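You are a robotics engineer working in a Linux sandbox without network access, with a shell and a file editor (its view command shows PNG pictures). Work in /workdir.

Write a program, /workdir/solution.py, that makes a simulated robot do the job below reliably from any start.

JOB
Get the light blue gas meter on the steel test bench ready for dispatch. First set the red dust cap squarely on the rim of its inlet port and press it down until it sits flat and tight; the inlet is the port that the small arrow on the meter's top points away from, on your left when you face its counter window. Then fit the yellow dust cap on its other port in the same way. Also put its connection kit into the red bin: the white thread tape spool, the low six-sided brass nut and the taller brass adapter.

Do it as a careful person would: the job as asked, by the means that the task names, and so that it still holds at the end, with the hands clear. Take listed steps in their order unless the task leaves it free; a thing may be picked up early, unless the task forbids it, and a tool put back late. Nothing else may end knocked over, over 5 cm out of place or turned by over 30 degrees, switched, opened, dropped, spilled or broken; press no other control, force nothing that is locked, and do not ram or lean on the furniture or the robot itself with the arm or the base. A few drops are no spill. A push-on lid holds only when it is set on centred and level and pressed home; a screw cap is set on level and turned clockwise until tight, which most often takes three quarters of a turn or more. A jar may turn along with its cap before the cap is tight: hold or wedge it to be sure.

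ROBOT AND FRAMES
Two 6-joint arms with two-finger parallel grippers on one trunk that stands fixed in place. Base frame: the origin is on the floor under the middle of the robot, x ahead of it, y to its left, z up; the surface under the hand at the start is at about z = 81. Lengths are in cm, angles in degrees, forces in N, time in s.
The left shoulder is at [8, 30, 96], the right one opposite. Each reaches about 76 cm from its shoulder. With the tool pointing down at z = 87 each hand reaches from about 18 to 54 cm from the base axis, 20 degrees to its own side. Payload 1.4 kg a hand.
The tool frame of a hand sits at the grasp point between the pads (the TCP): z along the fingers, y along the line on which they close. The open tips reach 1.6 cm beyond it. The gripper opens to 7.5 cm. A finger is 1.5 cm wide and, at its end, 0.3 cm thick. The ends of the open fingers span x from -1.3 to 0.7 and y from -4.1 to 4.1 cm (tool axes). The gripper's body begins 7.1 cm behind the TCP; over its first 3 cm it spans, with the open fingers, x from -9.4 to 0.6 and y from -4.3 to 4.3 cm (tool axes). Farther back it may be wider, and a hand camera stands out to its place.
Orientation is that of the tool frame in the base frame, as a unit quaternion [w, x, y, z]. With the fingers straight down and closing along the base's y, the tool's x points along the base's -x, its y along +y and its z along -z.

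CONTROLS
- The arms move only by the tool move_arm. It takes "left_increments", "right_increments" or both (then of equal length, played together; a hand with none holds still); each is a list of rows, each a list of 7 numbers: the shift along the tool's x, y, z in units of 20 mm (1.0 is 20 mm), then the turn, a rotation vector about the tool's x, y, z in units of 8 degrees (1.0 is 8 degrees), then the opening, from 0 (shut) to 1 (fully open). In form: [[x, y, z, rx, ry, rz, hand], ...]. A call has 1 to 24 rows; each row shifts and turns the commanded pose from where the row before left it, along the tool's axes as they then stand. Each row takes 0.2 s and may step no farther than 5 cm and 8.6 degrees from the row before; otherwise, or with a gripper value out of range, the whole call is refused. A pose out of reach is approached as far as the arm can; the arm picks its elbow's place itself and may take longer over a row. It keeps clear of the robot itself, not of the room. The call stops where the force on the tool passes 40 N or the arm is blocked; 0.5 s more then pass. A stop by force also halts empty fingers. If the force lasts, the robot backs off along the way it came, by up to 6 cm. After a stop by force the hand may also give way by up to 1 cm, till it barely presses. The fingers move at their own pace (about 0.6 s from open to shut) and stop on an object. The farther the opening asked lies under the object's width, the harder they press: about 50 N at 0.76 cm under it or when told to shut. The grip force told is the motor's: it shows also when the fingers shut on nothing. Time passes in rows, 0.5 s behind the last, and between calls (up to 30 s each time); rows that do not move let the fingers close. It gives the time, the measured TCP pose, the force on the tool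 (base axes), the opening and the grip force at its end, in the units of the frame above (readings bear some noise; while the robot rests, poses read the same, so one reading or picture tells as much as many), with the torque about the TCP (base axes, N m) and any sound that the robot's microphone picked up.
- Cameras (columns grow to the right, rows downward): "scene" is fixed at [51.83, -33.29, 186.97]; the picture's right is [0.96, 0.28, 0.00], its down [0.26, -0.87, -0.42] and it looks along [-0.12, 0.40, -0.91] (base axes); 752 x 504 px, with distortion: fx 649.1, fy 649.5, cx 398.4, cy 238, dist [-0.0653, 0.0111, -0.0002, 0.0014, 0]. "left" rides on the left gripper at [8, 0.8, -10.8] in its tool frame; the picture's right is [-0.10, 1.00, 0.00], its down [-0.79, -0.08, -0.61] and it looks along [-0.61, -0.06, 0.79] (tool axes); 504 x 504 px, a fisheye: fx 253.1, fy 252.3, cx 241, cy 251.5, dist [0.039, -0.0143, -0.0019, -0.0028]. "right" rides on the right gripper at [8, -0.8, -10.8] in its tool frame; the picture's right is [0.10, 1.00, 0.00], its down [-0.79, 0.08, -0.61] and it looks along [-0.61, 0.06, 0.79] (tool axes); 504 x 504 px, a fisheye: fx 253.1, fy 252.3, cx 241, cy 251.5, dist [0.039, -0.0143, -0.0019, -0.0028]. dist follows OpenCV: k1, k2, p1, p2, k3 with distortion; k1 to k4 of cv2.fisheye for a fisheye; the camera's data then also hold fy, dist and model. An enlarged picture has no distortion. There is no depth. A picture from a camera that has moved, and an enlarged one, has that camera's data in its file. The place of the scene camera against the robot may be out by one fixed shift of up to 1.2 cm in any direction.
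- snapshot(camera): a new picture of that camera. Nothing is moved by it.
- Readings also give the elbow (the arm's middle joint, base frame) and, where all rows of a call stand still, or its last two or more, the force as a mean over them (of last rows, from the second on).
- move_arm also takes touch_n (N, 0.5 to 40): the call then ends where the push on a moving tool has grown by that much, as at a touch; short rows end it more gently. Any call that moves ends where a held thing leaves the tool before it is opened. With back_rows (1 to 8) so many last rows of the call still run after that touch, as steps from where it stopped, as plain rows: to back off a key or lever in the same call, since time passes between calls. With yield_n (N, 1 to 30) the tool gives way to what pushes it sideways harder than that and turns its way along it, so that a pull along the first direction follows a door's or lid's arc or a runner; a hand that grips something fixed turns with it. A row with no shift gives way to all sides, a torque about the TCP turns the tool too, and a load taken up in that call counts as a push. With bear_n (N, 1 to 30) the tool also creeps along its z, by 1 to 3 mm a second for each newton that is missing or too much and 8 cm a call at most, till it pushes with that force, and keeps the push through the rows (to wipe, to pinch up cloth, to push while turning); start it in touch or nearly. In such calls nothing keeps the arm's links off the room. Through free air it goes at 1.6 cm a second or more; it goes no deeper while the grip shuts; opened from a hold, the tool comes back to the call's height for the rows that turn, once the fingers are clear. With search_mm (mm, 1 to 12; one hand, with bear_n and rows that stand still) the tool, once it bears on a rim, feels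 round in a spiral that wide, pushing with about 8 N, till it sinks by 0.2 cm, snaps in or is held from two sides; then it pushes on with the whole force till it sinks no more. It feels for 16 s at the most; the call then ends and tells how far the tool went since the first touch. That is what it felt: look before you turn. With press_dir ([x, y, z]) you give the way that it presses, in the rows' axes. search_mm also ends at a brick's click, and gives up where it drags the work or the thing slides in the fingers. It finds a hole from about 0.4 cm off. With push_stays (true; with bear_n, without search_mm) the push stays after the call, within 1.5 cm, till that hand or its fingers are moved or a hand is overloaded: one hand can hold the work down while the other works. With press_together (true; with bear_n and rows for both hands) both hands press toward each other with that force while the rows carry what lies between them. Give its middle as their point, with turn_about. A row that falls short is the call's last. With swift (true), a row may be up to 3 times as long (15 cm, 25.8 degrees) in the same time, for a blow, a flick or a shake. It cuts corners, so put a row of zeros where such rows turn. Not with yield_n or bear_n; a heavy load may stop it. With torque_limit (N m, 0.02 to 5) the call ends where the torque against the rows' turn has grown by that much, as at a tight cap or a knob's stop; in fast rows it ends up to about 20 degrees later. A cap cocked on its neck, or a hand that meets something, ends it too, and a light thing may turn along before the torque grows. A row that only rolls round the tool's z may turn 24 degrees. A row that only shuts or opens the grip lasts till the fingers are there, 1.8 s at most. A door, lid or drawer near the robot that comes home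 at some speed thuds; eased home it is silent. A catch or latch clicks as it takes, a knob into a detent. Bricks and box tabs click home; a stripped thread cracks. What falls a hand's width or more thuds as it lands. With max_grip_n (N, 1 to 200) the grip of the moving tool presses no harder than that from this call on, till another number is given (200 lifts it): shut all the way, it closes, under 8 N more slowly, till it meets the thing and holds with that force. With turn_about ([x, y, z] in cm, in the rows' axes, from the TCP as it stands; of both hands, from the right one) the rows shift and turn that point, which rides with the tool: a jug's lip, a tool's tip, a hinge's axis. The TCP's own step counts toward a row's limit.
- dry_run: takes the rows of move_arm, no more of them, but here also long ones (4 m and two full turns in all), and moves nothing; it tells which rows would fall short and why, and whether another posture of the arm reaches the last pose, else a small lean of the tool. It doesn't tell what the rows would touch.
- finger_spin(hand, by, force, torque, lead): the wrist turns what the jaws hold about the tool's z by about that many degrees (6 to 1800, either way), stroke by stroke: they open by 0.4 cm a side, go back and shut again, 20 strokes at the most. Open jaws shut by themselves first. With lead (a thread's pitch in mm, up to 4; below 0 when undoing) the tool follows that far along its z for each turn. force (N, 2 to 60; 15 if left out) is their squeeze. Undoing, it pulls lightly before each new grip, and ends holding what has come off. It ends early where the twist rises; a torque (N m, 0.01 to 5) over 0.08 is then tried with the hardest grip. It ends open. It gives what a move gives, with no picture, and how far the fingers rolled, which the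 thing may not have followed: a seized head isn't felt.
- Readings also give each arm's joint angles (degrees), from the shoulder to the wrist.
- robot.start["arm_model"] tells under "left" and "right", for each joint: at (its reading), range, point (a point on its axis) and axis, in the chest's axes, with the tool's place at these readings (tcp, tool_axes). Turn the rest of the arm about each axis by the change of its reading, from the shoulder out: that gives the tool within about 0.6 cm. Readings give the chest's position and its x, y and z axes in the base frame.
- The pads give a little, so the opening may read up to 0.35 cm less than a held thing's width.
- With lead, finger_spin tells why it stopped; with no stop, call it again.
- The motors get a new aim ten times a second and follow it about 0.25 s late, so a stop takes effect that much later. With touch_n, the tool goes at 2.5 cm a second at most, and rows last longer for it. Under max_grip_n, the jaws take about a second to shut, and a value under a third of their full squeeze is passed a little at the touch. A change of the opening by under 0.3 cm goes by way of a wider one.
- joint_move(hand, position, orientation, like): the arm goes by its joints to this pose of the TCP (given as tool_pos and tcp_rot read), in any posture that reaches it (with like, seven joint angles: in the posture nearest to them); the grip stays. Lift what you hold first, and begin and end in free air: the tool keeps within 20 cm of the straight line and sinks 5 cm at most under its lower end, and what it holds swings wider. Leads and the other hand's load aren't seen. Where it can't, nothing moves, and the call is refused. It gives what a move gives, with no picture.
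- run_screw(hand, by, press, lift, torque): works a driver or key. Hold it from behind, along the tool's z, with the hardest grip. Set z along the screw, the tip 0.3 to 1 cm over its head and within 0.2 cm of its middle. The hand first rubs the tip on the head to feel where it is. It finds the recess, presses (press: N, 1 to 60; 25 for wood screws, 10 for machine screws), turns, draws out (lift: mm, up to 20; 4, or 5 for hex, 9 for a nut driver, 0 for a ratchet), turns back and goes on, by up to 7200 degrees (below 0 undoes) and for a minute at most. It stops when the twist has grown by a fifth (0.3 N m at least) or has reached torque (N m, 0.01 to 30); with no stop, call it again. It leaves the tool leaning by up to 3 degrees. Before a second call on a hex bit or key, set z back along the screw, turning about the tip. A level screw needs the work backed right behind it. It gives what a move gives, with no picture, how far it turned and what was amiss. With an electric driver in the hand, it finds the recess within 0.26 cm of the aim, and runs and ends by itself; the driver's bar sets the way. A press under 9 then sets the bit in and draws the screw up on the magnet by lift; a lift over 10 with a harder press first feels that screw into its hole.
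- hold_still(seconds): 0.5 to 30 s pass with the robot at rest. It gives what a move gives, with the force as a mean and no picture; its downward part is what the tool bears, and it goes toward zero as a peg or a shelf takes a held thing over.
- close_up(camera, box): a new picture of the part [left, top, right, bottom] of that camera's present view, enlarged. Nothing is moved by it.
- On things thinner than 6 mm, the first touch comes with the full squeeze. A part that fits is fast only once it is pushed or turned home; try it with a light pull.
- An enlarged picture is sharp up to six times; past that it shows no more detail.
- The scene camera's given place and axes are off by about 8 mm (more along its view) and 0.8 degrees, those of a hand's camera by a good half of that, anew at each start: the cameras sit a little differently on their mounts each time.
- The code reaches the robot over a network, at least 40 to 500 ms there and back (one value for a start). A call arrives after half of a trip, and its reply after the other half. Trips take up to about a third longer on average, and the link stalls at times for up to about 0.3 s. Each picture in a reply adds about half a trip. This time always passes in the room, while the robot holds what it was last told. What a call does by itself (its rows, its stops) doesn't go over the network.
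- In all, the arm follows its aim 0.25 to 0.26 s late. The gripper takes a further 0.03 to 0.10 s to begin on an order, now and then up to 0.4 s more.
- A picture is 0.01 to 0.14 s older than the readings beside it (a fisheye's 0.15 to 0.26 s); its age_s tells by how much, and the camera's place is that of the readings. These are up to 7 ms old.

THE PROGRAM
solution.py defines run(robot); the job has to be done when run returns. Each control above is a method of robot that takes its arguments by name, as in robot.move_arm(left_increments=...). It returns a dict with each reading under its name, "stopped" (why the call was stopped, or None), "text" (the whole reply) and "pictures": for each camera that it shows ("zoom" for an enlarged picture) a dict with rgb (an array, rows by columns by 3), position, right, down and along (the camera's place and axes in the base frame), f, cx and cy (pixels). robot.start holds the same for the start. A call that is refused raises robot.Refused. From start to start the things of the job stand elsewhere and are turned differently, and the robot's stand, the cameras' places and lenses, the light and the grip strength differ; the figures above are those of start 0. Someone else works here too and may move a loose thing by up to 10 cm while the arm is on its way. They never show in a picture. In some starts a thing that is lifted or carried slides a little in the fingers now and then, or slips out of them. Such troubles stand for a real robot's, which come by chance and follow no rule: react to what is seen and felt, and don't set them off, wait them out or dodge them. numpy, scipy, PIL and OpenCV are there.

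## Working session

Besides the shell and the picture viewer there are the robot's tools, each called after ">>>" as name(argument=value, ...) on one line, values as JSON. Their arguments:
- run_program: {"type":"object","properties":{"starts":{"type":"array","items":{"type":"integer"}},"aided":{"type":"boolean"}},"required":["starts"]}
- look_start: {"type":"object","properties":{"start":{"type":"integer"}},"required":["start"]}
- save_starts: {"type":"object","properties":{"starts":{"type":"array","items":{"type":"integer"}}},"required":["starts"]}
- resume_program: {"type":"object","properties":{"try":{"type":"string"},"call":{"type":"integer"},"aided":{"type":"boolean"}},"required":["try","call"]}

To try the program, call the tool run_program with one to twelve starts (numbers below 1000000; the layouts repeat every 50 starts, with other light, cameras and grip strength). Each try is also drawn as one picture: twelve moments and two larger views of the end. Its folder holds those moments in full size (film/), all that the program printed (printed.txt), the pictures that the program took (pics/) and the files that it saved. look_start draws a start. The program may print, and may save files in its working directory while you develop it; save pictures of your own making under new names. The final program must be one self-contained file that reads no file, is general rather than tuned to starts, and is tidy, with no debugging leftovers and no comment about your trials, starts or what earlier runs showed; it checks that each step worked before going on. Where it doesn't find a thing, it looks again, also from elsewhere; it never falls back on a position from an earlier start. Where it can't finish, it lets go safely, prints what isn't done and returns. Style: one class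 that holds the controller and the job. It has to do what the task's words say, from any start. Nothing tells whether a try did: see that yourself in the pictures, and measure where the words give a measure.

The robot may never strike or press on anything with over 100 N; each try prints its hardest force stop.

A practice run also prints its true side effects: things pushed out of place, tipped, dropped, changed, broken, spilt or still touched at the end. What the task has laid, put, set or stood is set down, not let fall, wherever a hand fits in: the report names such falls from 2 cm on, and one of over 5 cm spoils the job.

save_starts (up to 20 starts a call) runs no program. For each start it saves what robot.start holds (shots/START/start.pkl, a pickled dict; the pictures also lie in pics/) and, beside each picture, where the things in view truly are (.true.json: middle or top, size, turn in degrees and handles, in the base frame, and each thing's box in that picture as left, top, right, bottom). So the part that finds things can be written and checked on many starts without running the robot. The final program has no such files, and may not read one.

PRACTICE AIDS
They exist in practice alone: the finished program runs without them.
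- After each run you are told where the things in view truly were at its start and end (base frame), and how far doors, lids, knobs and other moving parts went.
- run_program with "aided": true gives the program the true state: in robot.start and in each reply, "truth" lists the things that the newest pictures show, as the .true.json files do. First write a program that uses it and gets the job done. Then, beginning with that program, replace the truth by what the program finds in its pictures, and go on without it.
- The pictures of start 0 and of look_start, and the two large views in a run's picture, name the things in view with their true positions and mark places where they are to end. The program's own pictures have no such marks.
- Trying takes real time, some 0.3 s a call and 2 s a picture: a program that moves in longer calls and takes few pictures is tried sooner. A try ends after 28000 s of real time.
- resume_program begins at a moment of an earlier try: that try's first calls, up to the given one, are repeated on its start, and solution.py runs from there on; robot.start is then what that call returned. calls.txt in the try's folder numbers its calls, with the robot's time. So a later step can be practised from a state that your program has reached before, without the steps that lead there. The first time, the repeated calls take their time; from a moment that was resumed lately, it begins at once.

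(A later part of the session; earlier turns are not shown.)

>>> run_program(starts=[102,109,111,112,113,114,115,117,119,104,105,106], aided=true)

```text
start 102: the program ran to its end; ended at 486 s after 278 calls; force stops 0; side effects: none; picture: runs/029_start102/film.png
truly, at the start (base frame, cm): gas meter middle [62.2, 0.3, 95.0], turned -179.0 degrees; thread tape middle [51.1, 15.5, 81.7], turned -147.0 degrees; flat-cell bin middle [64.0, 23.3, 85.0], turned 0.0 degrees; union nut middle [58.7, 39.9, 81.9], turned 55.0 degrees; brass adapter middle [51.4, 45.8, 83.0], turned -44.0 degrees; dust cap middle [51.0, -32.0, 81.8], turned -90.0 degrees; dust cap middle [53.0, -26.0, 81.8], turned -90.0 degrees; clamp button middle [44.6, 42.5, 76.7], slid to -0.0 (shut 0.0, open 0.4); left flap latch middle [46.4, 36.8, 58.4], slid to 0.0 (shut 0.0, open 2.0); flow nozzle middle [74.0, 27.3, 83.1], turned -70.0 degrees; flow nozzle middle [74.5, 34.3, 83.1], turned -90.0 degrees; jack knob middle [74.5, -23.0, 85.2], turned to 1079.3 degrees (shut 0.0, open 1080.0); worn gasket middle [73.5, 17.3, 81.1], turned -90.0 degrees; blanking cap middle [75.0, -42.0, 81.3], turned -90.0 degrees; pipe clamp middle [74.9, -51.2, 81.7], turned 110.0 degrees
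truly, at the end (base frame, cm): gas meter middle [62.2, 0.3, 95.0], turned -179.0 degrees; thread tape middle [65.8, 21.6, 82.1], turned -131.0 degrees; flat-cell bin middle [64.0, 23.3, 85.0], turned 0.0 degrees; union nut middle [65.3, 21.7, 83.8], turned 52.0 degrees; brass adapter middle [63.5, 26.2, 83.4], turned -41.0 degrees; clamp button middle [44.6, 42.5, 76.7], slid to -0.0 (shut 0.0, open 0.4)
truly, parts that move: clamp button slides from 0 (shut) to 4 (open) mm: -0 at the start, -0 to -0 on the way, -0 at the end; left flap latch slides from 0 (shut) to 20 (open) mm: 0 at the start, 0 to 0 on the way, 0 at the end; jack knob turns from 0 (shut) to 1080 (open) degrees: 1079.3 at the start, 1079.3 to 1079.3 on the way, 1079.3 at the end; pipe sealing head slides from 0 (shut) to 9 (open) mm: 3.3 at the start, 3.3 to 3.3 on the way, 3.3 at the end; pick-up head turns from 0 (shut) to 50 (open) degrees: 0 at the start, 0 to 0 on the way, 0 at the end; jack plate slides from 0 (shut) to 24 (open) mm: 24 at the start, 24 to 24 on the way, 24 at the end; jack link turns from -10 (shut) to 1 (open) degrees: -0 at the start, -0 to -0 on the way, -0 at the end; jack link turns from -10 (shut) to 1 (open) degrees: -0 at the start, -0 to -0 on the way, -0 at the end
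adapter: the adapter is no longer where it was
The meter is capped and its kit is in the bin.

start 109: the program ran to its end; ended at 438 s after 223 calls; force stops 0; side effects: none; picture: runs/029_start109/film.png
truly, at the start (base frame, cm): gas meter middle [53.6, 2.7, 95.0], turned -106.0 degrees; thread tape middle [50.7, 20.2, 81.7], turned -171.0 degrees; flat-cell bin middle [63.1, 29.6, 85.0], turned 180.0 degrees; union nut middle [49.7, 32.6, 81.9], turned -63.0 degrees; brass adapter middle [57.0, 56.4, 83.0], turned -54.0 degrees; dust cap middle [51.0, -32.0, 81.8], turned -90.0 degrees; dust cap middle [53.0, -26.0, 81.8], turned -90.0 degrees; clamp button middle [44.6, 42.5, 76.7], slid to -0.0 (shut 0.0, open 0.4); left flap latch middle [46.4, 36.8, 58.4], slid to 0.0 (shut 0.0, open 2.0); flow nozzle middle [74.0, 28.9, 83.1], turned -70.0 degrees; jack knob middle [74.5, -23.0, 85.2], turned to 1079.3 degrees (shut 0.0, open 1080.0); flow nozzle middle [74.5, 35.9, 83.1], turned -90.0 degrees; worn gasket middle [73.5, 18.9, 81.1], turned -90.0 degrees; blanking cap middle [75.0, -42.0, 81.3], turned -90.0 degrees; pipe clamp middle [74.9, -51.2, 81.7], turned 110.0 degrees
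truly, at the end (base frame, cm): gas meter middle [53.7, 2.7, 95.0], turned -107.0 degrees; thread tape middle [64.4, 31.7, 82.1], turned -130.0 degrees; flat-cell bin middle [63.1, 29.6, 85.0], turned 180.0 degrees; union nut middle [64.3, 32.4, 83.8], turned -59.0 degrees; brass adapter middle [62.0, 26.7, 83.4], turned -92.0 degrees; clamp button middle [44.6, 42.5, 76.7], slid to -0.0 (shut 0.0, open 0.4)
truly, parts that move: clamp button slides from 0 (shut) to 4 (open) mm: -0 at the start, -0 to -0 on the way, -0 at the end; left flap latch slides from 0 (shut) to 20 (open) mm: 0 at the start, 0 to 0 on the way, 0 at the end; jack knob turns from 0 (shut) to 1080 (open) degrees: 1079.3 at the start, 1079.3 to 1079.3 on the way, 1079.3 at the end; pipe sealing head slides from 0 (shut) to 9 (open) mm: 3.3 at the start, 3.3 to 3.3 on the way, 3.3 at the end; pick-up head turns from 0 (shut) to 50 (open) degrees: 0 at the start, 0 to 0 on the way, 0 at the end; jack plate slides from 0 (shut) to 24 (open) mm: 24 at the start, 24 to 24 on the way, 24 at the end; jack link turns from -10 (shut) to 1 (open) degrees: -0 at the start, -0 to -0 on the way, -0 at the end; jack link turns from -10 (shut) to 1 (open) degrees: -0 at the start, -0 to -0 on the way, -0 at the end
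The meter is capped and its kit is in the bin.

start 111: the program ran to its end; ended at 461 s after 231 calls; force stops 0; side effects: none; picture: runs/029_start111/film.png
truly, at the start (base frame, cm): gas meter middle [59.2, -12.5, 95.0], turned -71.0 degrees; thread tape middle [52.9, 15.3, 81.7], turned -59.0 degrees; flat-cell bin middle [64.0, 11.5, 85.0], turned 0.0 degrees; union nut middle [53.3, 27.6, 81.9], turned 83.0 degrees; brass adapter middle [51.4, 40.6, 83.0], turned -177.0 degrees; dust cap middle [53.0, -31.0, 81.8], turned -90.0 degrees; dust cap middle [51.0, -37.0, 81.8], turned -90.0 degrees; clamp button middle [44.6, 37.5, 76.7], slid to -0.0 (shut 0.0, open 0.4); left flap latch middle [46.4, 31.8, 58.4], slid to 0.0 (shut 0.0, open 2.0); jack knob middle [74.5, -28.0, 85.2], turned to 1079.3 degrees (shut 0.0, open 1080.0); flow nozzle middle [74.5, 22.5, 83.1], turned -90.0 degrees; flow nozzle middle [74.0, 15.5, 83.1], turned -70.0 degrees; gasket middle [75.0, -14.5, 81.1], turned -90.0 degrees; blanking cap middle [75.0, -47.0, 81.3], turned -90.0 degrees; worn gasket middle [73.5, 5.5, 81.1], turned -90.0 degrees; pipe clamp middle [74.9, -56.2, 81.7], turned 110.0 degrees
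truly, at the end (base frame, cm): gas meter middle [59.3, -12.5, 95.0], turned -71.0 degrees; thread tape middle [66.2, 9.6, 82.1], turned -57.0 degrees; flat-cell bin middle [64.0, 11.5, 85.0], turned 0.0 degrees; union nut middle [66.1, 9.3, 83.8], turned 54.0 degrees; brass adapter middle [62.5, 14.4, 83.4], turned 175.0 degrees; clamp button middle [44.6, 37.5, 76.7], slid to -0.0 (shut 0.0, open 0.4)
truly, parts that move: clamp button slides from 0 (shut) to 4 (open) mm: -0 at the start, -0 to -0 on the way, -0 at the end; left flap latch slides from 0 (shut) to 20 (open) mm: 0 at the start, 0 to 0 on the way, 0 at the end; jack knob turns from 0 (shut) to 1080 (open) degrees: 1079.3 at the start, 1079.3 to 1079.3 on the way, 1079.3 at the end; pipe sealing head slides from 0 (shut) to 9 (open) mm: 3.3 at the start, 3.3 to 3.3 on the way, 3.3 at the end; pick-up head turns from 0 (shut) to 50 (open) degrees: 0 at the start, 0 to 0 on the way, 0 at the end; jack plate slides from 0 (shut) to 24 (open) mm: 24 at the start, 24 to 24 on the way, 24 at the end; jack link turns from -10 (shut) to 1 (open) degrees: -0 at the start, -0 to -0 on the way, -0 at the end; jack link turns from -10 (shut) to 1 (open) degrees: -0 at the start, -0 to -0 on the way, -0 at the end
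The meter is capped and its kit is in the bin.

start 112: the program ran to its end; ended at 455 s after 222 calls; force stops 0; side effects: none; picture: runs/029_start112/film.png
truly, at the start (base frame, cm): gas meter middle [51.7, -6.9, 95.0], turned -136.0 degrees; thread tape middle [48.5, 24.4, 81.7], turned 66.0 degrees; flat-cell bin middle [61.9, 20.0, 85.0], turned 0.0 degrees; union nut middle [46.2, 35.4, 81.9], turned -9.0 degrees; brass adapter middle [52.7, 41.1, 83.0], turned -83.0 degrees; dust cap middle [46.0, -32.0, 81.8], turned -90.0 degrees; dust cap middle [48.0, -26.0, 81.8], turned -90.0 degrees; clamp button middle [39.6, 42.5, 76.7], slid to -0.0 (shut 0.0, open 0.4); jack knob middle [69.5, -23.0, 85.2], turned to 1079.3 degrees (shut 0.0, open 1080.0); left flap latch middle [41.4, 36.8, 58.4], slid to 0.0 (shut 0.0, open 2.0); flow nozzle middle [72.4, 31.0, 83.1], turned -90.0 degrees; flow nozzle middle [71.9, 24.0, 83.1], turned -70.0 degrees; blanking cap middle [70.0, -42.0, 81.3], turned -90.0 degrees; worn gasket middle [71.4, 14.0, 81.1], turned -90.0 degrees; pipe clamp middle [69.9, -51.2, 81.7], turned 110.0 degrees; gasket middle [72.9, -6.0, 81.1], turned -90.0 degrees
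truly, at the end (base frame, cm): gas meter middle [51.7, -6.9, 95.0], turned -136.0 degrees; thread tape middle [63.6, 18.3, 82.1], turned 64.0 degrees; flat-cell bin middle [61.9, 20.0, 85.0], turned 0.0 degrees; union nut middle [64.1, 18.4, 83.8], turned -10.0 degrees; brass adapter middle [59.6, 23.0, 83.4], turned -85.0 degrees; clamp button middle [39.6, 42.5, 76.7], slid to -0.0 (shut 0.0, open 0.4); dust cap middle [48.1, -12.5, 108.6], turned -63.0 degrees
truly, parts that move: clamp button slides from 0 (shut) to 4 (open) mm: -0 at the start, -0 to -0 on the way, -0 at the end; jack knob turns from 0 (shut) to 1080 (open) degrees: 1079.3 at the start, 1079.3 to 1079.3 on the way, 1079.3 at the end; left flap latch slides from 0 (shut) to 20 (open) mm: 0 at the start, 0 to 0 on the way, 0 at the end; jack link turns from -10 (shut) to 1 (open) degrees: -0 at the start, -0 to -0 on the way, -0 at the end; jack link turns from -10 (shut) to 1 (open) degrees: -0 at the start, -0 to -0 on the way, -0 at the end; jack plate slides from 0 (shut) to 24 (open) mm: 24 at the start, 24 to 24 on the way, 24 at the end; jack link turns from -10 (shut) to 1 (open) degrees: -0 at the start, -0 to -0 on the way, -0 at the end; jack link turns from -10 (shut) to 1 (open) degrees: -0 at the start, -0 to -0 on the way, -0 at the end
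The meter is capped and its kit is in the bin.

start 113: the program ran to its end; ended at 550 s after 248 calls; force stops 0; side effects: none; picture: runs/029_start113/film.png
truly, at the start (base frame, cm): gas meter middle [56.4, 1.6, 95.0], turned 167.0 degrees; thread tape middle [48.7, 22.8, 81.7], turned -178.0 degrees; flat-cell bin middle [61.2, 25.0, 85.0], turned 0.0 degrees; union nut middle [47.3, 30.1, 81.9], turned -94.0 degrees; brass adapter middle [52.1, 51.8, 83.0], turned -126.0 degrees; dust cap middle [51.0, -27.0, 81.8], turned -90.0 degrees; dust cap middle [53.0, -21.0, 81.8], turned -90.0 degrees; clamp button middle [44.6, 47.5, 76.7], slid to -0.0 (shut 0.0, open 0.4); flow nozzle middle [71.2, 29.0, 83.1], turned -70.0 degrees; flow nozzle middle [71.7, 36.0, 83.1], turned -90.0 degrees; left flap latch middle [46.4, 41.8, 58.4], slid to 0.0 (shut 0.0, open 2.0); worn gasket middle [70.7, 19.0, 81.1], turned -90.0 degrees; blanking cap middle [75.0, -37.0, 81.3], turned -90.0 degrees; jack knob middle [74.5, -18.0, 85.2], turned to 1079.3 degrees (shut 0.0, open 1080.0); pipe clamp middle [74.9, -46.2, 81.7], turned 110.0 degrees; right flap latch middle [46.4, -61.8, 58.4], slid to 0.0 (shut 0.0, open 2.0)
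truly, at the end (base frame, cm): gas meter middle [56.5, 1.6, 95.0], turned 167.0 degrees; thread tape middle [62.4, 23.3, 82.1], turned -149.0 degrees; flat-cell bin middle [61.2, 25.0, 85.0], turned 0.0 degrees; union nut middle [62.9, 23.5, 83.8], turned -121.0 degrees; brass adapter middle [59.9, 28.5, 83.4], turned -146.0 degrees; clamp button middle [44.6, 47.5, 76.7], slid to -0.0 (shut 0.0, open 0.4)
truly, parts that move: clamp button slides from 0 (shut) to 4 (open) mm: -0 at the start, -0 to -0 on the way, -0 at the end; left flap latch slides from 0 (shut) to 20 (open) mm: 0 at the start, 0 to 0 on the way, 0 at the end; jack knob turns from 0 (shut) to 1080 (open) degrees: 1079.3 at the start, 1079.3 to 1079.3 on the way, 1079.3 at the end; right flap latch slides from 0 (shut) to 20 (open) mm: 0 at the start, 0 to 0 on the way, 0 at the end; pipe sealing head slides from 0 (shut) to 9 (open) mm: 3.3 at the start, 3.3 to 3.3 on the way, 3.3 at the end; pick-up head turns from 0 (shut) to 50 (open) degrees: 0 at the start, 0 to 0 on the way, 0 at the end; jack plate slides from 0 (shut) to 24 (open) mm: 24 at the start, 24 to 24 on the way, 24 at the end; jack link turns from -10 (shut) to 1 (open) degrees: -0 at the start, -0 to -0 on the way, -0 at the end
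The meter is capped and its kit is in the bin.

start 114: the program ran to its end; ended at 482 s after 235 calls; force stops 0; side effects: none; picture: runs/029_start114/film.png
truly, at the start (base frame, cm): gas meter middle [52.3, -8.0, 95.0], turned 47.0 degrees; thread tape middle [44.9, 16.7, 81.7], turned -126.0 degrees; flat-cell bin middle [57.4, 16.5, 85.0], turned -170.0 degrees; union nut middle [57.4, 32.6, 81.9], turned 0.0 degrees; brass adapter middle [46.6, 43.9, 83.0], turned -25.0 degrees; dust cap middle [46.0, -32.0, 81.8], turned -90.0 degrees; dust cap middle [48.0, -26.0, 81.8], turned -90.0 degrees; clamp button middle [39.6, 42.5, 76.7], slid to -0.0 (shut 0.0, open 0.4); flow nozzle middle [69.5, 26.1, 83.1], turned -90.0 degrees; jack knob middle [69.5, -23.0, 85.2], turned to 1079.3 degrees (shut 0.0, open 1080.0); left flap latch middle [41.4, 36.8, 58.4], slid to 0.0 (shut 0.0, open 2.0); flow nozzle middle [69.0, 19.1, 83.1], turned -70.0 degrees; blanking cap middle [70.0, -42.0, 81.3], turned -90.0 degrees; worn gasket middle [68.5, 9.1, 81.1], turned -90.0 degrees; gasket middle [70.0, -10.9, 81.1], turned -90.0 degrees; pipe clamp middle [69.9, -51.2, 81.7], turned 110.0 degrees
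truly, at the end (base frame, cm): gas meter middle [52.3, -8.0, 95.0], turned 47.0 degrees; thread tape middle [57.2, 20.2, 82.1], turned -101.0 degrees; flat-cell bin middle [55.2, 18.6, 85.0], turned -171.0 degrees; union nut middle [58.1, 18.8, 83.8], turned 66.0 degrees; brass adapter middle [53.7, 15.2, 83.4], turned -33.0 degrees; clamp button middle [39.6, 42.5, 76.7], slid to -0.0 (shut 0.0, open 0.4); dust cap middle [46.8, -11.7, 108.6], turned -114.0 degrees
truly, parts that move: clamp button slides from 0 (shut) to 4 (open) mm: -0 at the start, -0 to -0 on the way, -0 at the end; jack knob turns from 0 (shut) to 1080 (open) degrees: 1079.3 at the start, 1079.3 to 1079.3 on the way, 1079.3 at the end; left flap latch slides from 0 (shut) to 20 (open) mm: 0 at the start, 0 to 0 on the way, 0 at the end; jack link turns from -10 (shut) to 1 (open) degrees: -0 at the start, -0 to -0 on the way, -0 at the end; jack link turns from -10 (shut) to 1 (open) degrees: -0 at the start, -0 to -0 on the way, -0 at the end; jack plate slides from 0 (shut) to 24 (open) mm: 24 at the start, 24 to 24 on the way, 24 at the end; jack link turns from -10 (shut) to 1 (open) degrees: -0 at the start, -0 to -0 on the way, -0 at the end; jack link turns from -10 (shut) to 1 (open) degrees: -0 at the start, -0 to -0 on the way, -0 at the end
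The meter is capped and its kit is in the bin.

start 115: the program ran to its end; ended at 430 s after 244 calls; force stops 0; side effects: none; picture: runs/029_start115/film.png
truly, at the start (base frame, cm): gas meter middle [51.8, 0.8, 95.0], turned -158.0 degrees; thread tape middle [46.4, 22.0, 81.7], turned 93.0 degrees; flat-cell bin middle [59.0, 23.5, 85.0], turned 0.0 degrees; union nut middle [49.2, 32.9, 81.9], turned 15.0 degrees; brass adapter middle [53.6, 50.4, 83.0], turned -122.0 degrees; dust cap middle [46.0, -32.0, 81.8], turned -90.0 degrees; dust cap middle [48.0, -26.0, 81.8], turned -90.0 degrees; clamp button middle [39.6, 42.5, 76.7], slid to -0.0 (shut 0.0, open 0.4); flow nozzle middle [69.0, 27.5, 83.1], turned -70.0 degrees; jack knob middle [69.5, -23.0, 85.2], turned to 1079.3 degrees (shut 0.0, open 1080.0); flow nozzle middle [69.5, 34.5, 83.1], turned -90.0 degrees; left flap latch middle [41.4, 36.8, 58.4], slid to 0.0 (shut 0.0, open 2.0); worn gasket middle [68.5, 17.5, 81.1], turned -90.0 degrees; blanking cap middle [70.0, -42.0, 81.3], turned -90.0 degrees; pipe clamp middle [69.9, -51.2, 81.7], turned 110.0 degrees; gasket middle [70.0, -2.5, 81.1], turned -90.0 degrees
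truly, at the end (base frame, cm): gas meter middle [51.9, 0.8, 95.0], turned -158.0 degrees; thread tape middle [60.7, 21.6, 82.1], turned 96.0 degrees; flat-cell bin middle [59.0, 23.5, 85.0], turned 0.0 degrees; union nut middle [60.7, 22.3, 83.8], turned 53.0 degrees; brass adapter middle [56.7, 25.9, 83.4], turned -157.0 degrees; clamp button middle [39.6, 42.5, 76.7], slid to -0.0 (shut 0.0, open 0.4)
truly, parts that move: clamp button slides from 0 (shut) to 4 (open) mm: -0 at the start, -0 to -0 on the way, -0 at the end; jack knob turns from 0 (shut) to 1080 (open) degrees: 1079.3 at the start, 1079.3 to 1079.3 on the way, 1079.3 at the end; left flap latch slides from 0 (shut) to 20 (open) mm: 0 at the start, 0 to 0 on the way, 0 at the end; jack plate slides from 0 (shut) to 24 (open) mm: 24 at the start, 24 to 24 on the way, 24 at the end; pipe sealing head slides from 0 (shut) to 9 (open) mm: 3.3 at the start, 3.3 to 3.3 on the way, 3.3 at the end; pick-up head turns from 0 (shut) to 50 (open) degrees: 0 at the start, 0 to 0 on the way, 0 at the end; jack link turns from -10 (shut) to 1 (open) degrees: -0 at the start, -0 to -0 on the way, -0 at the end; jack link turns from -10 (shut) to 1 (open) degrees: -0 at the start, -0 to -0 on the way, -0 at the end
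The meter is capped and its kit is in the bin.

start 117: the program ran to its end; ended at 470 s after 222 calls; force stops 0; side effects: none; picture: runs/029_start117/film.png
truly, at the start (base frame, cm): gas meter middle [55.5, -4.7, 95.0], turned 52.0 degrees; thread tape middle [49.0, 16.1, 81.7], turned 42.0 degrees; flat-cell bin middle [60.2, 20.0, 85.0], turned 0.0 degrees; union nut middle [50.2, 29.1, 81.9], turned 92.0 degrees; brass adapter middle [52.8, 41.7, 83.0], turned 165.0 degrees; dust cap middle [51.0, -32.0, 81.8], turned -90.0 degrees; dust cap middle [53.0, -26.0, 81.8], turned -90.0 degrees; clamp button middle [44.6, 42.5, 76.7], slid to -0.0 (shut 0.0, open 0.4); flow nozzle middle [70.7, 31.0, 83.1], turned -90.0 degrees; flow nozzle middle [70.2, 24.0, 83.1], turned -70.0 degrees; left flap latch middle [46.4, 36.8, 58.4], slid to 0.0 (shut 0.0, open 2.0); worn gasket middle [69.7, 14.0, 81.1], turned -90.0 degrees; jack knob middle [74.5, -23.0, 85.2], turned to 1079.3 degrees (shut 0.0, open 1080.0); blanking cap middle [75.0, -42.0, 81.3], turned -90.0 degrees; gasket middle [71.2, -6.0, 81.1], turned -90.0 degrees; pipe clamp middle [74.9, -51.2, 81.7], turned 110.0 degrees
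truly, at the end (base frame, cm): gas meter middle [55.5, -4.7, 95.0], turned 52.0 degrees; thread tape middle [61.3, 18.5, 82.1], turned 56.0 degrees; flat-cell bin middle [60.2, 20.0, 85.0], turned 0.0 degrees; union nut middle [61.7, 18.7, 83.8], turned 112.0 degrees; brass adapter middle [58.1, 23.0, 83.4], turned 159.0 degrees; clamp button middle [44.6, 42.5, 76.7], slid to -0.0 (shut 0.0, open 0.4)
truly, parts that move: clamp button slides from 0 (shut) to 4 (open) mm: -0 at the start, -0 to -0 on the way, -0 at the end; left flap latch slides from 0 (shut) to 20 (open) mm: 0 at the start, 0 to 0 on the way, 0 at the end; jack knob turns from 0 (shut) to 1080 (open) degrees: 1079.3 at the start, 1079.3 to 1079.3 on the way, 1079.3 at the end; pipe sealing head slides from 0 (shut) to 9 (open) mm: 3.3 at the start, 3.3 to 3.3 on the way, 3.3 at the end; jack plate slides from 0 (shut) to 24 (open) mm: 24 at the start, 24 to 24 on the way, 24 at the end; jack link turns from -10 (shut) to 1 (open) degrees: -0 at the start, -0 to -0 on the way, -0 at the end; jack link turns from -10 (shut) to 1 (open) degrees: -0 at the start, -0 to -0 on the way, -0 at the end; jack link turns from -10 (shut) to 1 (open) degrees: -0 at the start, -0 to -0 on the way, -0 at the end
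The meter is capped and its kit is in the bin.

start 119: the program ran to its end; ended at 525 s after 233 calls; force stops 0; side effects: none; picture: runs/029_start119/film.png
truly, at the start (base frame, cm): gas meter middle [56.7, -2.2, 95.0], turned 44.0 degrees; thread tape middle [51.8, 45.2, 81.7], turned 102.0 degrees; flat-cell bin middle [64.0, 31.2, 85.0], turned 0.0 degrees; union nut middle [62.1, 45.3, 81.9], turned -29.0 degrees; brass adapter middle [47.6, 57.2, 83.0], turned 29.0 degrees; dust cap middle [51.0, -27.0, 81.8], turned -90.0 degrees; dust cap middle [53.0, -21.0, 81.8], turned -90.0 degrees; clamp button middle [44.6, 47.5, 76.7], slid to -0.0 (shut 0.0, open 0.4); left flap latch middle [46.4, 41.8, 58.4], slid to 0.0 (shut 0.0, open 2.0); worn gasket middle [73.5, 25.2, 81.1], turned -90.0 degrees; flow nozzle middle [74.0, 35.2, 83.1], turned -70.0 degrees; blanking cap middle [75.0, -37.0, 81.3], turned -90.0 degrees; jack knob middle [74.5, -18.0, 85.2], turned to 1079.3 degrees (shut 0.0, open 1080.0); flow nozzle middle [74.5, 42.2, 83.1], turned -90.0 degrees; pipe clamp middle [74.9, -46.2, 81.7], turned 110.0 degrees; right flap latch middle [46.4, -61.8, 58.4], slid to 0.0 (shut 0.0, open 2.0)
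truly, at the end (base frame, cm): gas meter middle [56.8, -2.2, 95.0], turned 44.0 degrees; thread tape middle [65.7, 29.6, 82.1], turned 100.0 degrees; flat-cell bin middle [64.0, 31.2, 85.0], turned 0.0 degrees; union nut middle [65.7, 30.1, 83.8], turned 3.0 degrees; brass adapter middle [62.4, 34.1, 83.4], turned 0.0 degrees; clamp button middle [44.6, 47.5, 76.7], slid to -0.0 (shut 0.0, open 0.4)
truly, parts that move: clamp button slides from 0 (shut) to 4 (open) mm: -0 at the start, -0 to -0 on the way, -0 at the end; left flap latch slides from 0 (shut) to 20 (open) mm: 0 at the start, 0 to 0 on the way, 0 at the end; jack knob turns from 0 (shut) to 1080 (open) degrees: 1079.3 at the start, 1079.3 to 1079.3 on the way, 1079.3 at the end; right flap latch slides from 0 (shut) to 20 (open) mm: 0 at the start, 0 to 0 on the way, 0 at the end; pipe sealing head slides from 0 (shut) to 9 (open) mm: 3.3 at the start, 3.3 to 3.3 on the way, 3.3 at the end; pick-up head turns from 0 (shut) to 50 (open) degrees: 0 at the start, 0 to 0 on the way, 0 at the end; jack plate slides from 0 (shut) to 24 (open) mm: 24 at the start, 24 to 24 on the way, 24 at the end; jack link turns from -10 (shut) to 1 (open) degrees: -0 at the start, -0 to -0 on the way, -0 at the end
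The meter is capped and its kit is in the bin.

start 104: the program ran to its end; ended at 402 s after 216 calls; force stops 0; side effects: none; picture: runs/029_start104/film.png
truly, at the start (base frame, cm): gas meter middle [59.5, -13.7, 95.0], turned -62.0 degrees; thread tape middle [54.3, 11.3, 81.7], turned -158.0 degrees; flat-cell bin middle [66.6, 14.6, 85.0], turned 174.0 degrees; union nut middle [53.9, 26.1, 81.9], turned -67.0 degrees; brass adapter middle [66.1, 37.7, 83.0], turned 116.0 degrees; clamp button middle [49.6, 37.5, 76.7], slid to -0.0 (shut 0.0, open 0.4); dust cap middle [56.0, -37.0, 81.8], turned -90.0 degrees; dust cap middle [58.0, -31.0, 81.8], turned -90.0 degrees; left flap latch middle [51.4, 31.8, 58.4], slid to 0.0 (shut 0.0, open 2.0); jack knob middle [79.5, -28.0, 85.2], turned to 1079.3 degrees (shut 0.0, open 1080.0); flow nozzle middle [79.5, 21.0, 83.1], turned -90.0 degrees; flow nozzle middle [79.0, 14.0, 83.1], turned -70.0 degrees; gasket middle [80.0, -16.0, 81.1], turned -90.0 degrees; blanking cap middle [80.0, -47.0, 81.3], turned -90.0 degrees
truly, at the end (base frame, cm): gas meter middle [59.5, -13.7, 95.0], turned -62.0 degrees; thread tape middle [67.1, 25.3, 82.1], turned -148.0 degrees; flat-cell bin middle [65.5, 23.8, 85.0], turned 176.0 degrees; union nut middle [67.2, 25.6, 83.8], turned -60.0 degrees; brass adapter middle [66.0, 20.5, 83.4], turned 113.0 degrees; clamp button middle [49.6, 37.5, 76.7], slid to -0.0 (shut 0.0, open 0.4)
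truly, parts that move: clamp button slides from 0 (shut) to 4 (open) mm: -0 at the start, -0 to -0 on the way, -0 at the end; left flap latch slides from 0 (shut) to 20 (open) mm: 0 at the start, 0 to 0 on the way, 0 at the end; jack knob turns from 0 (shut) to 1080 (open) degrees: 1079.3 at the start, 1079.3 to 1079.3 on the way, 1079.3 at the end; pipe sealing head slides from 0 (shut) to 9 (open) mm: 3.3 at the start, 3.3 to 3.3 on the way, 3.3 at the end; jack link turns from -10 (shut) to 1 (open) degrees: -0 at the start, -0 to -0 on the way, -0 at the end; jack link turns from -10 (shut) to 1 (open) degrees: -0 at the start, -0 to -0 on the way, -0 at the end; jack plate slides from 0 (shut) to 24 (open) mm: 24 at the start, 24 to 24 on the way, 24 at the end; jack link turns from -10 (shut) to 1 (open) degrees: -0 at the start, -0 to -0 on the way, -0 at the end
The meter is capped and its kit is in the bin.

start 105: the program ran to its end; ended at 430 s after 242 calls; force stops 0; side effects: none; picture: runs/029_start105/film.png
truly, at the start (base frame, cm): gas meter middle [58.5, -11.1, 95.0], turned -90.0 degrees; thread tape middle [47.7, 10.5, 81.7], turned 102.0 degrees; flat-cell bin middle [61.7, 13.4, 85.0], turned -9.0 degrees; union nut middle [48.4, 33.4, 81.9], turned 49.0 degrees; brass adapter middle [67.6, 25.9, 83.0], turned 21.0 degrees; dust cap middle [51.0, -32.0, 81.8], turned -90.0 degrees; dust cap middle [53.0, -26.0, 81.8], turned -90.0 degrees; clamp button middle [44.6, 42.5, 76.7], slid to -0.0 (shut 0.0, open 0.4); left flap latch middle [46.4, 36.8, 58.4], slid to 0.0 (shut 0.0, open 2.0); flow nozzle middle [74.5, 24.9, 83.1], turned -90.0 degrees; jack knob middle [74.5, -23.0, 85.2], turned to 1079.3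 degrees (shut 0.0, open 1080.0); flow nozzle middle [74.0, 17.9, 83.1], turned -70.0 degrees; blanking cap middle [75.0, -42.0, 81.3], turned -90.0 degrees; gasket middle [75.0, -12.1, 81.1], turned -90.0 degrees; worn gasket middle [73.5, 7.9, 81.1], turned -90.0 degrees
truly, at the end (base frame, cm): gas meter middle [58.5, -11.1, 95.0], turned -90.0 degrees; thread tape middle [62.7, 11.5, 82.1], turned 117.0 degrees; flat-cell bin middle [61.7, 13.4, 85.0], turned -9.0 degrees; union nut middle [62.9, 11.2, 83.8], turned 46.0 degrees; brass adapter middle [61.0, 16.8, 83.4], turned 36.0 degrees; clamp button middle [44.6, 42.5, 76.7], slid to -0.0 (shut 0.0, open 0.4)
truly, parts that move: clamp button slides from 0 (shut) to 4 (open) mm: -0 at the start, -0 to -0 on the way, -0 at the end; left flap latch slides from 0 (shut) to 20 (open) mm: 0 at the start, 0 to 0 on the way, 0 at the end; jack knob turns from 0 (shut) to 1080 (open) degrees: 1079.3 at the start, 1079.3 to 1079.3 on the way, 1079.3 at the end; pick-up head turns from 0 (shut) to 50 (open) degrees: 0 at the start, 0 to 0 on the way, 0 at the end; jack plate slides from 0 (shut) to 24 (open) mm: 24 at the start, 24 to 24 on the way, 24 at the end; pipe sealing head slides from 0 (shut) to 9 (open) mm: 3.3 at the start, 3.3 to 3.3 on the way, 3.3 at the end; jack link turns from -10 (shut) to 1 (open) degrees: -0 at the start, -0 to -0 on the way, -0 at the end; jack link turns from -10 (shut) to 1 (open) degrees: -0 at the start, -0 to -0 on the way, -0 at the end
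The meter is capped and its kit is in the bin.

start 106: the program ran to its end; ended at 499 s after 255 calls; force stops 0; side effects: none; picture: runs/029_start106/film.png
truly, at the start (base frame, cm): gas meter middle [59.1, -4.3, 95.0], turned 157.0 degrees; thread tape middle [50.5, 23.6, 81.7], turned -15.0 degrees; flat-cell bin middle [63.0, 30.3, 85.0], turned -179.0 degrees; union nut middle [51.4, 38.0, 81.9], turned -60.0 degrees; brass adapter middle [47.7, 48.2, 83.0], turned -41.0 degrees; dust cap middle [51.0, -32.0, 81.8], turned -90.0 degrees; dust cap middle [53.0, -26.0, 81.8], turned -90.0 degrees; clamp button middle [44.6, 42.5, 76.7], slid to -0.0 (shut 0.0, open 0.4); left flap latch middle [46.4, 36.8, 58.4], slid to 0.0 (shut 0.0, open 2.0); flow nozzle middle [74.0, 28.9, 83.1], turned -70.0 degrees; flow nozzle middle [74.5, 35.9, 83.1], turned -90.0 degrees; jack knob middle [74.5, -23.0, 85.2], turned to 1079.3 degrees (shut 0.0, open 1080.0); worn gasket middle [73.5, 18.9, 81.1], turned -90.0 degrees; blanking cap middle [75.0, -42.0, 81.3], turned -90.0 degrees; pipe clamp middle [74.9, -51.2, 81.7], turned 110.0 degrees
truly, at the end (base frame, cm): gas meter middle [59.1, -4.3, 95.0], turned 157.0 degrees; thread tape middle [64.7, 31.8, 82.1], turned -2.0 degrees; flat-cell bin middle [63.0, 30.3, 85.0], turned -179.0 degrees; union nut middle [64.5, 32.3, 83.8], turned -65.0 degrees; brass adapter middle [62.7, 27.0, 83.4], turned -70.0 degrees; clamp button middle [44.6, 42.5, 76.7], slid to -0.0 (shut 0.0, open 0.4)
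truly, parts that move: clamp button slides from 0 (shut) to 4 (open) mm: -0 at the start, -0 to -0 on the way, -0 at the end; left flap latch slides from 0 (shut) to 20 (open) mm: 0 at the start, 0 to 0 on the way, 0 at the end; jack knob turns from 0 (shut) to 1080 (open) degrees: 1079.3 at the start, 1079.3 to 1079.3 on the way, 1079.3 at the end; pipe sealing head slides from 0 (shut) to 9 (open) mm: 3.3 at the start, 3.3 to 3.3 on the way, 3.3 at the end; pick-up head turns from 0 (shut) to 50 (open) degrees: 0 at the start, 0 to 0 on the way, 0 at the end; jack plate slides from 0 (shut) to 24 (open) mm: 24 at the start, 24 to 24 on the way, 24 at the end; jack link turns from -10 (shut) to 1 (open) degrees: -0 at the start, -0 to -0 on the way, -0 at the end; jack link turns from -10 (shut) to 1 (open) degrees: -0 at the start, -0 to -0 on the way, -0 at the end
The meter is capped and its kit is in the bin.
```

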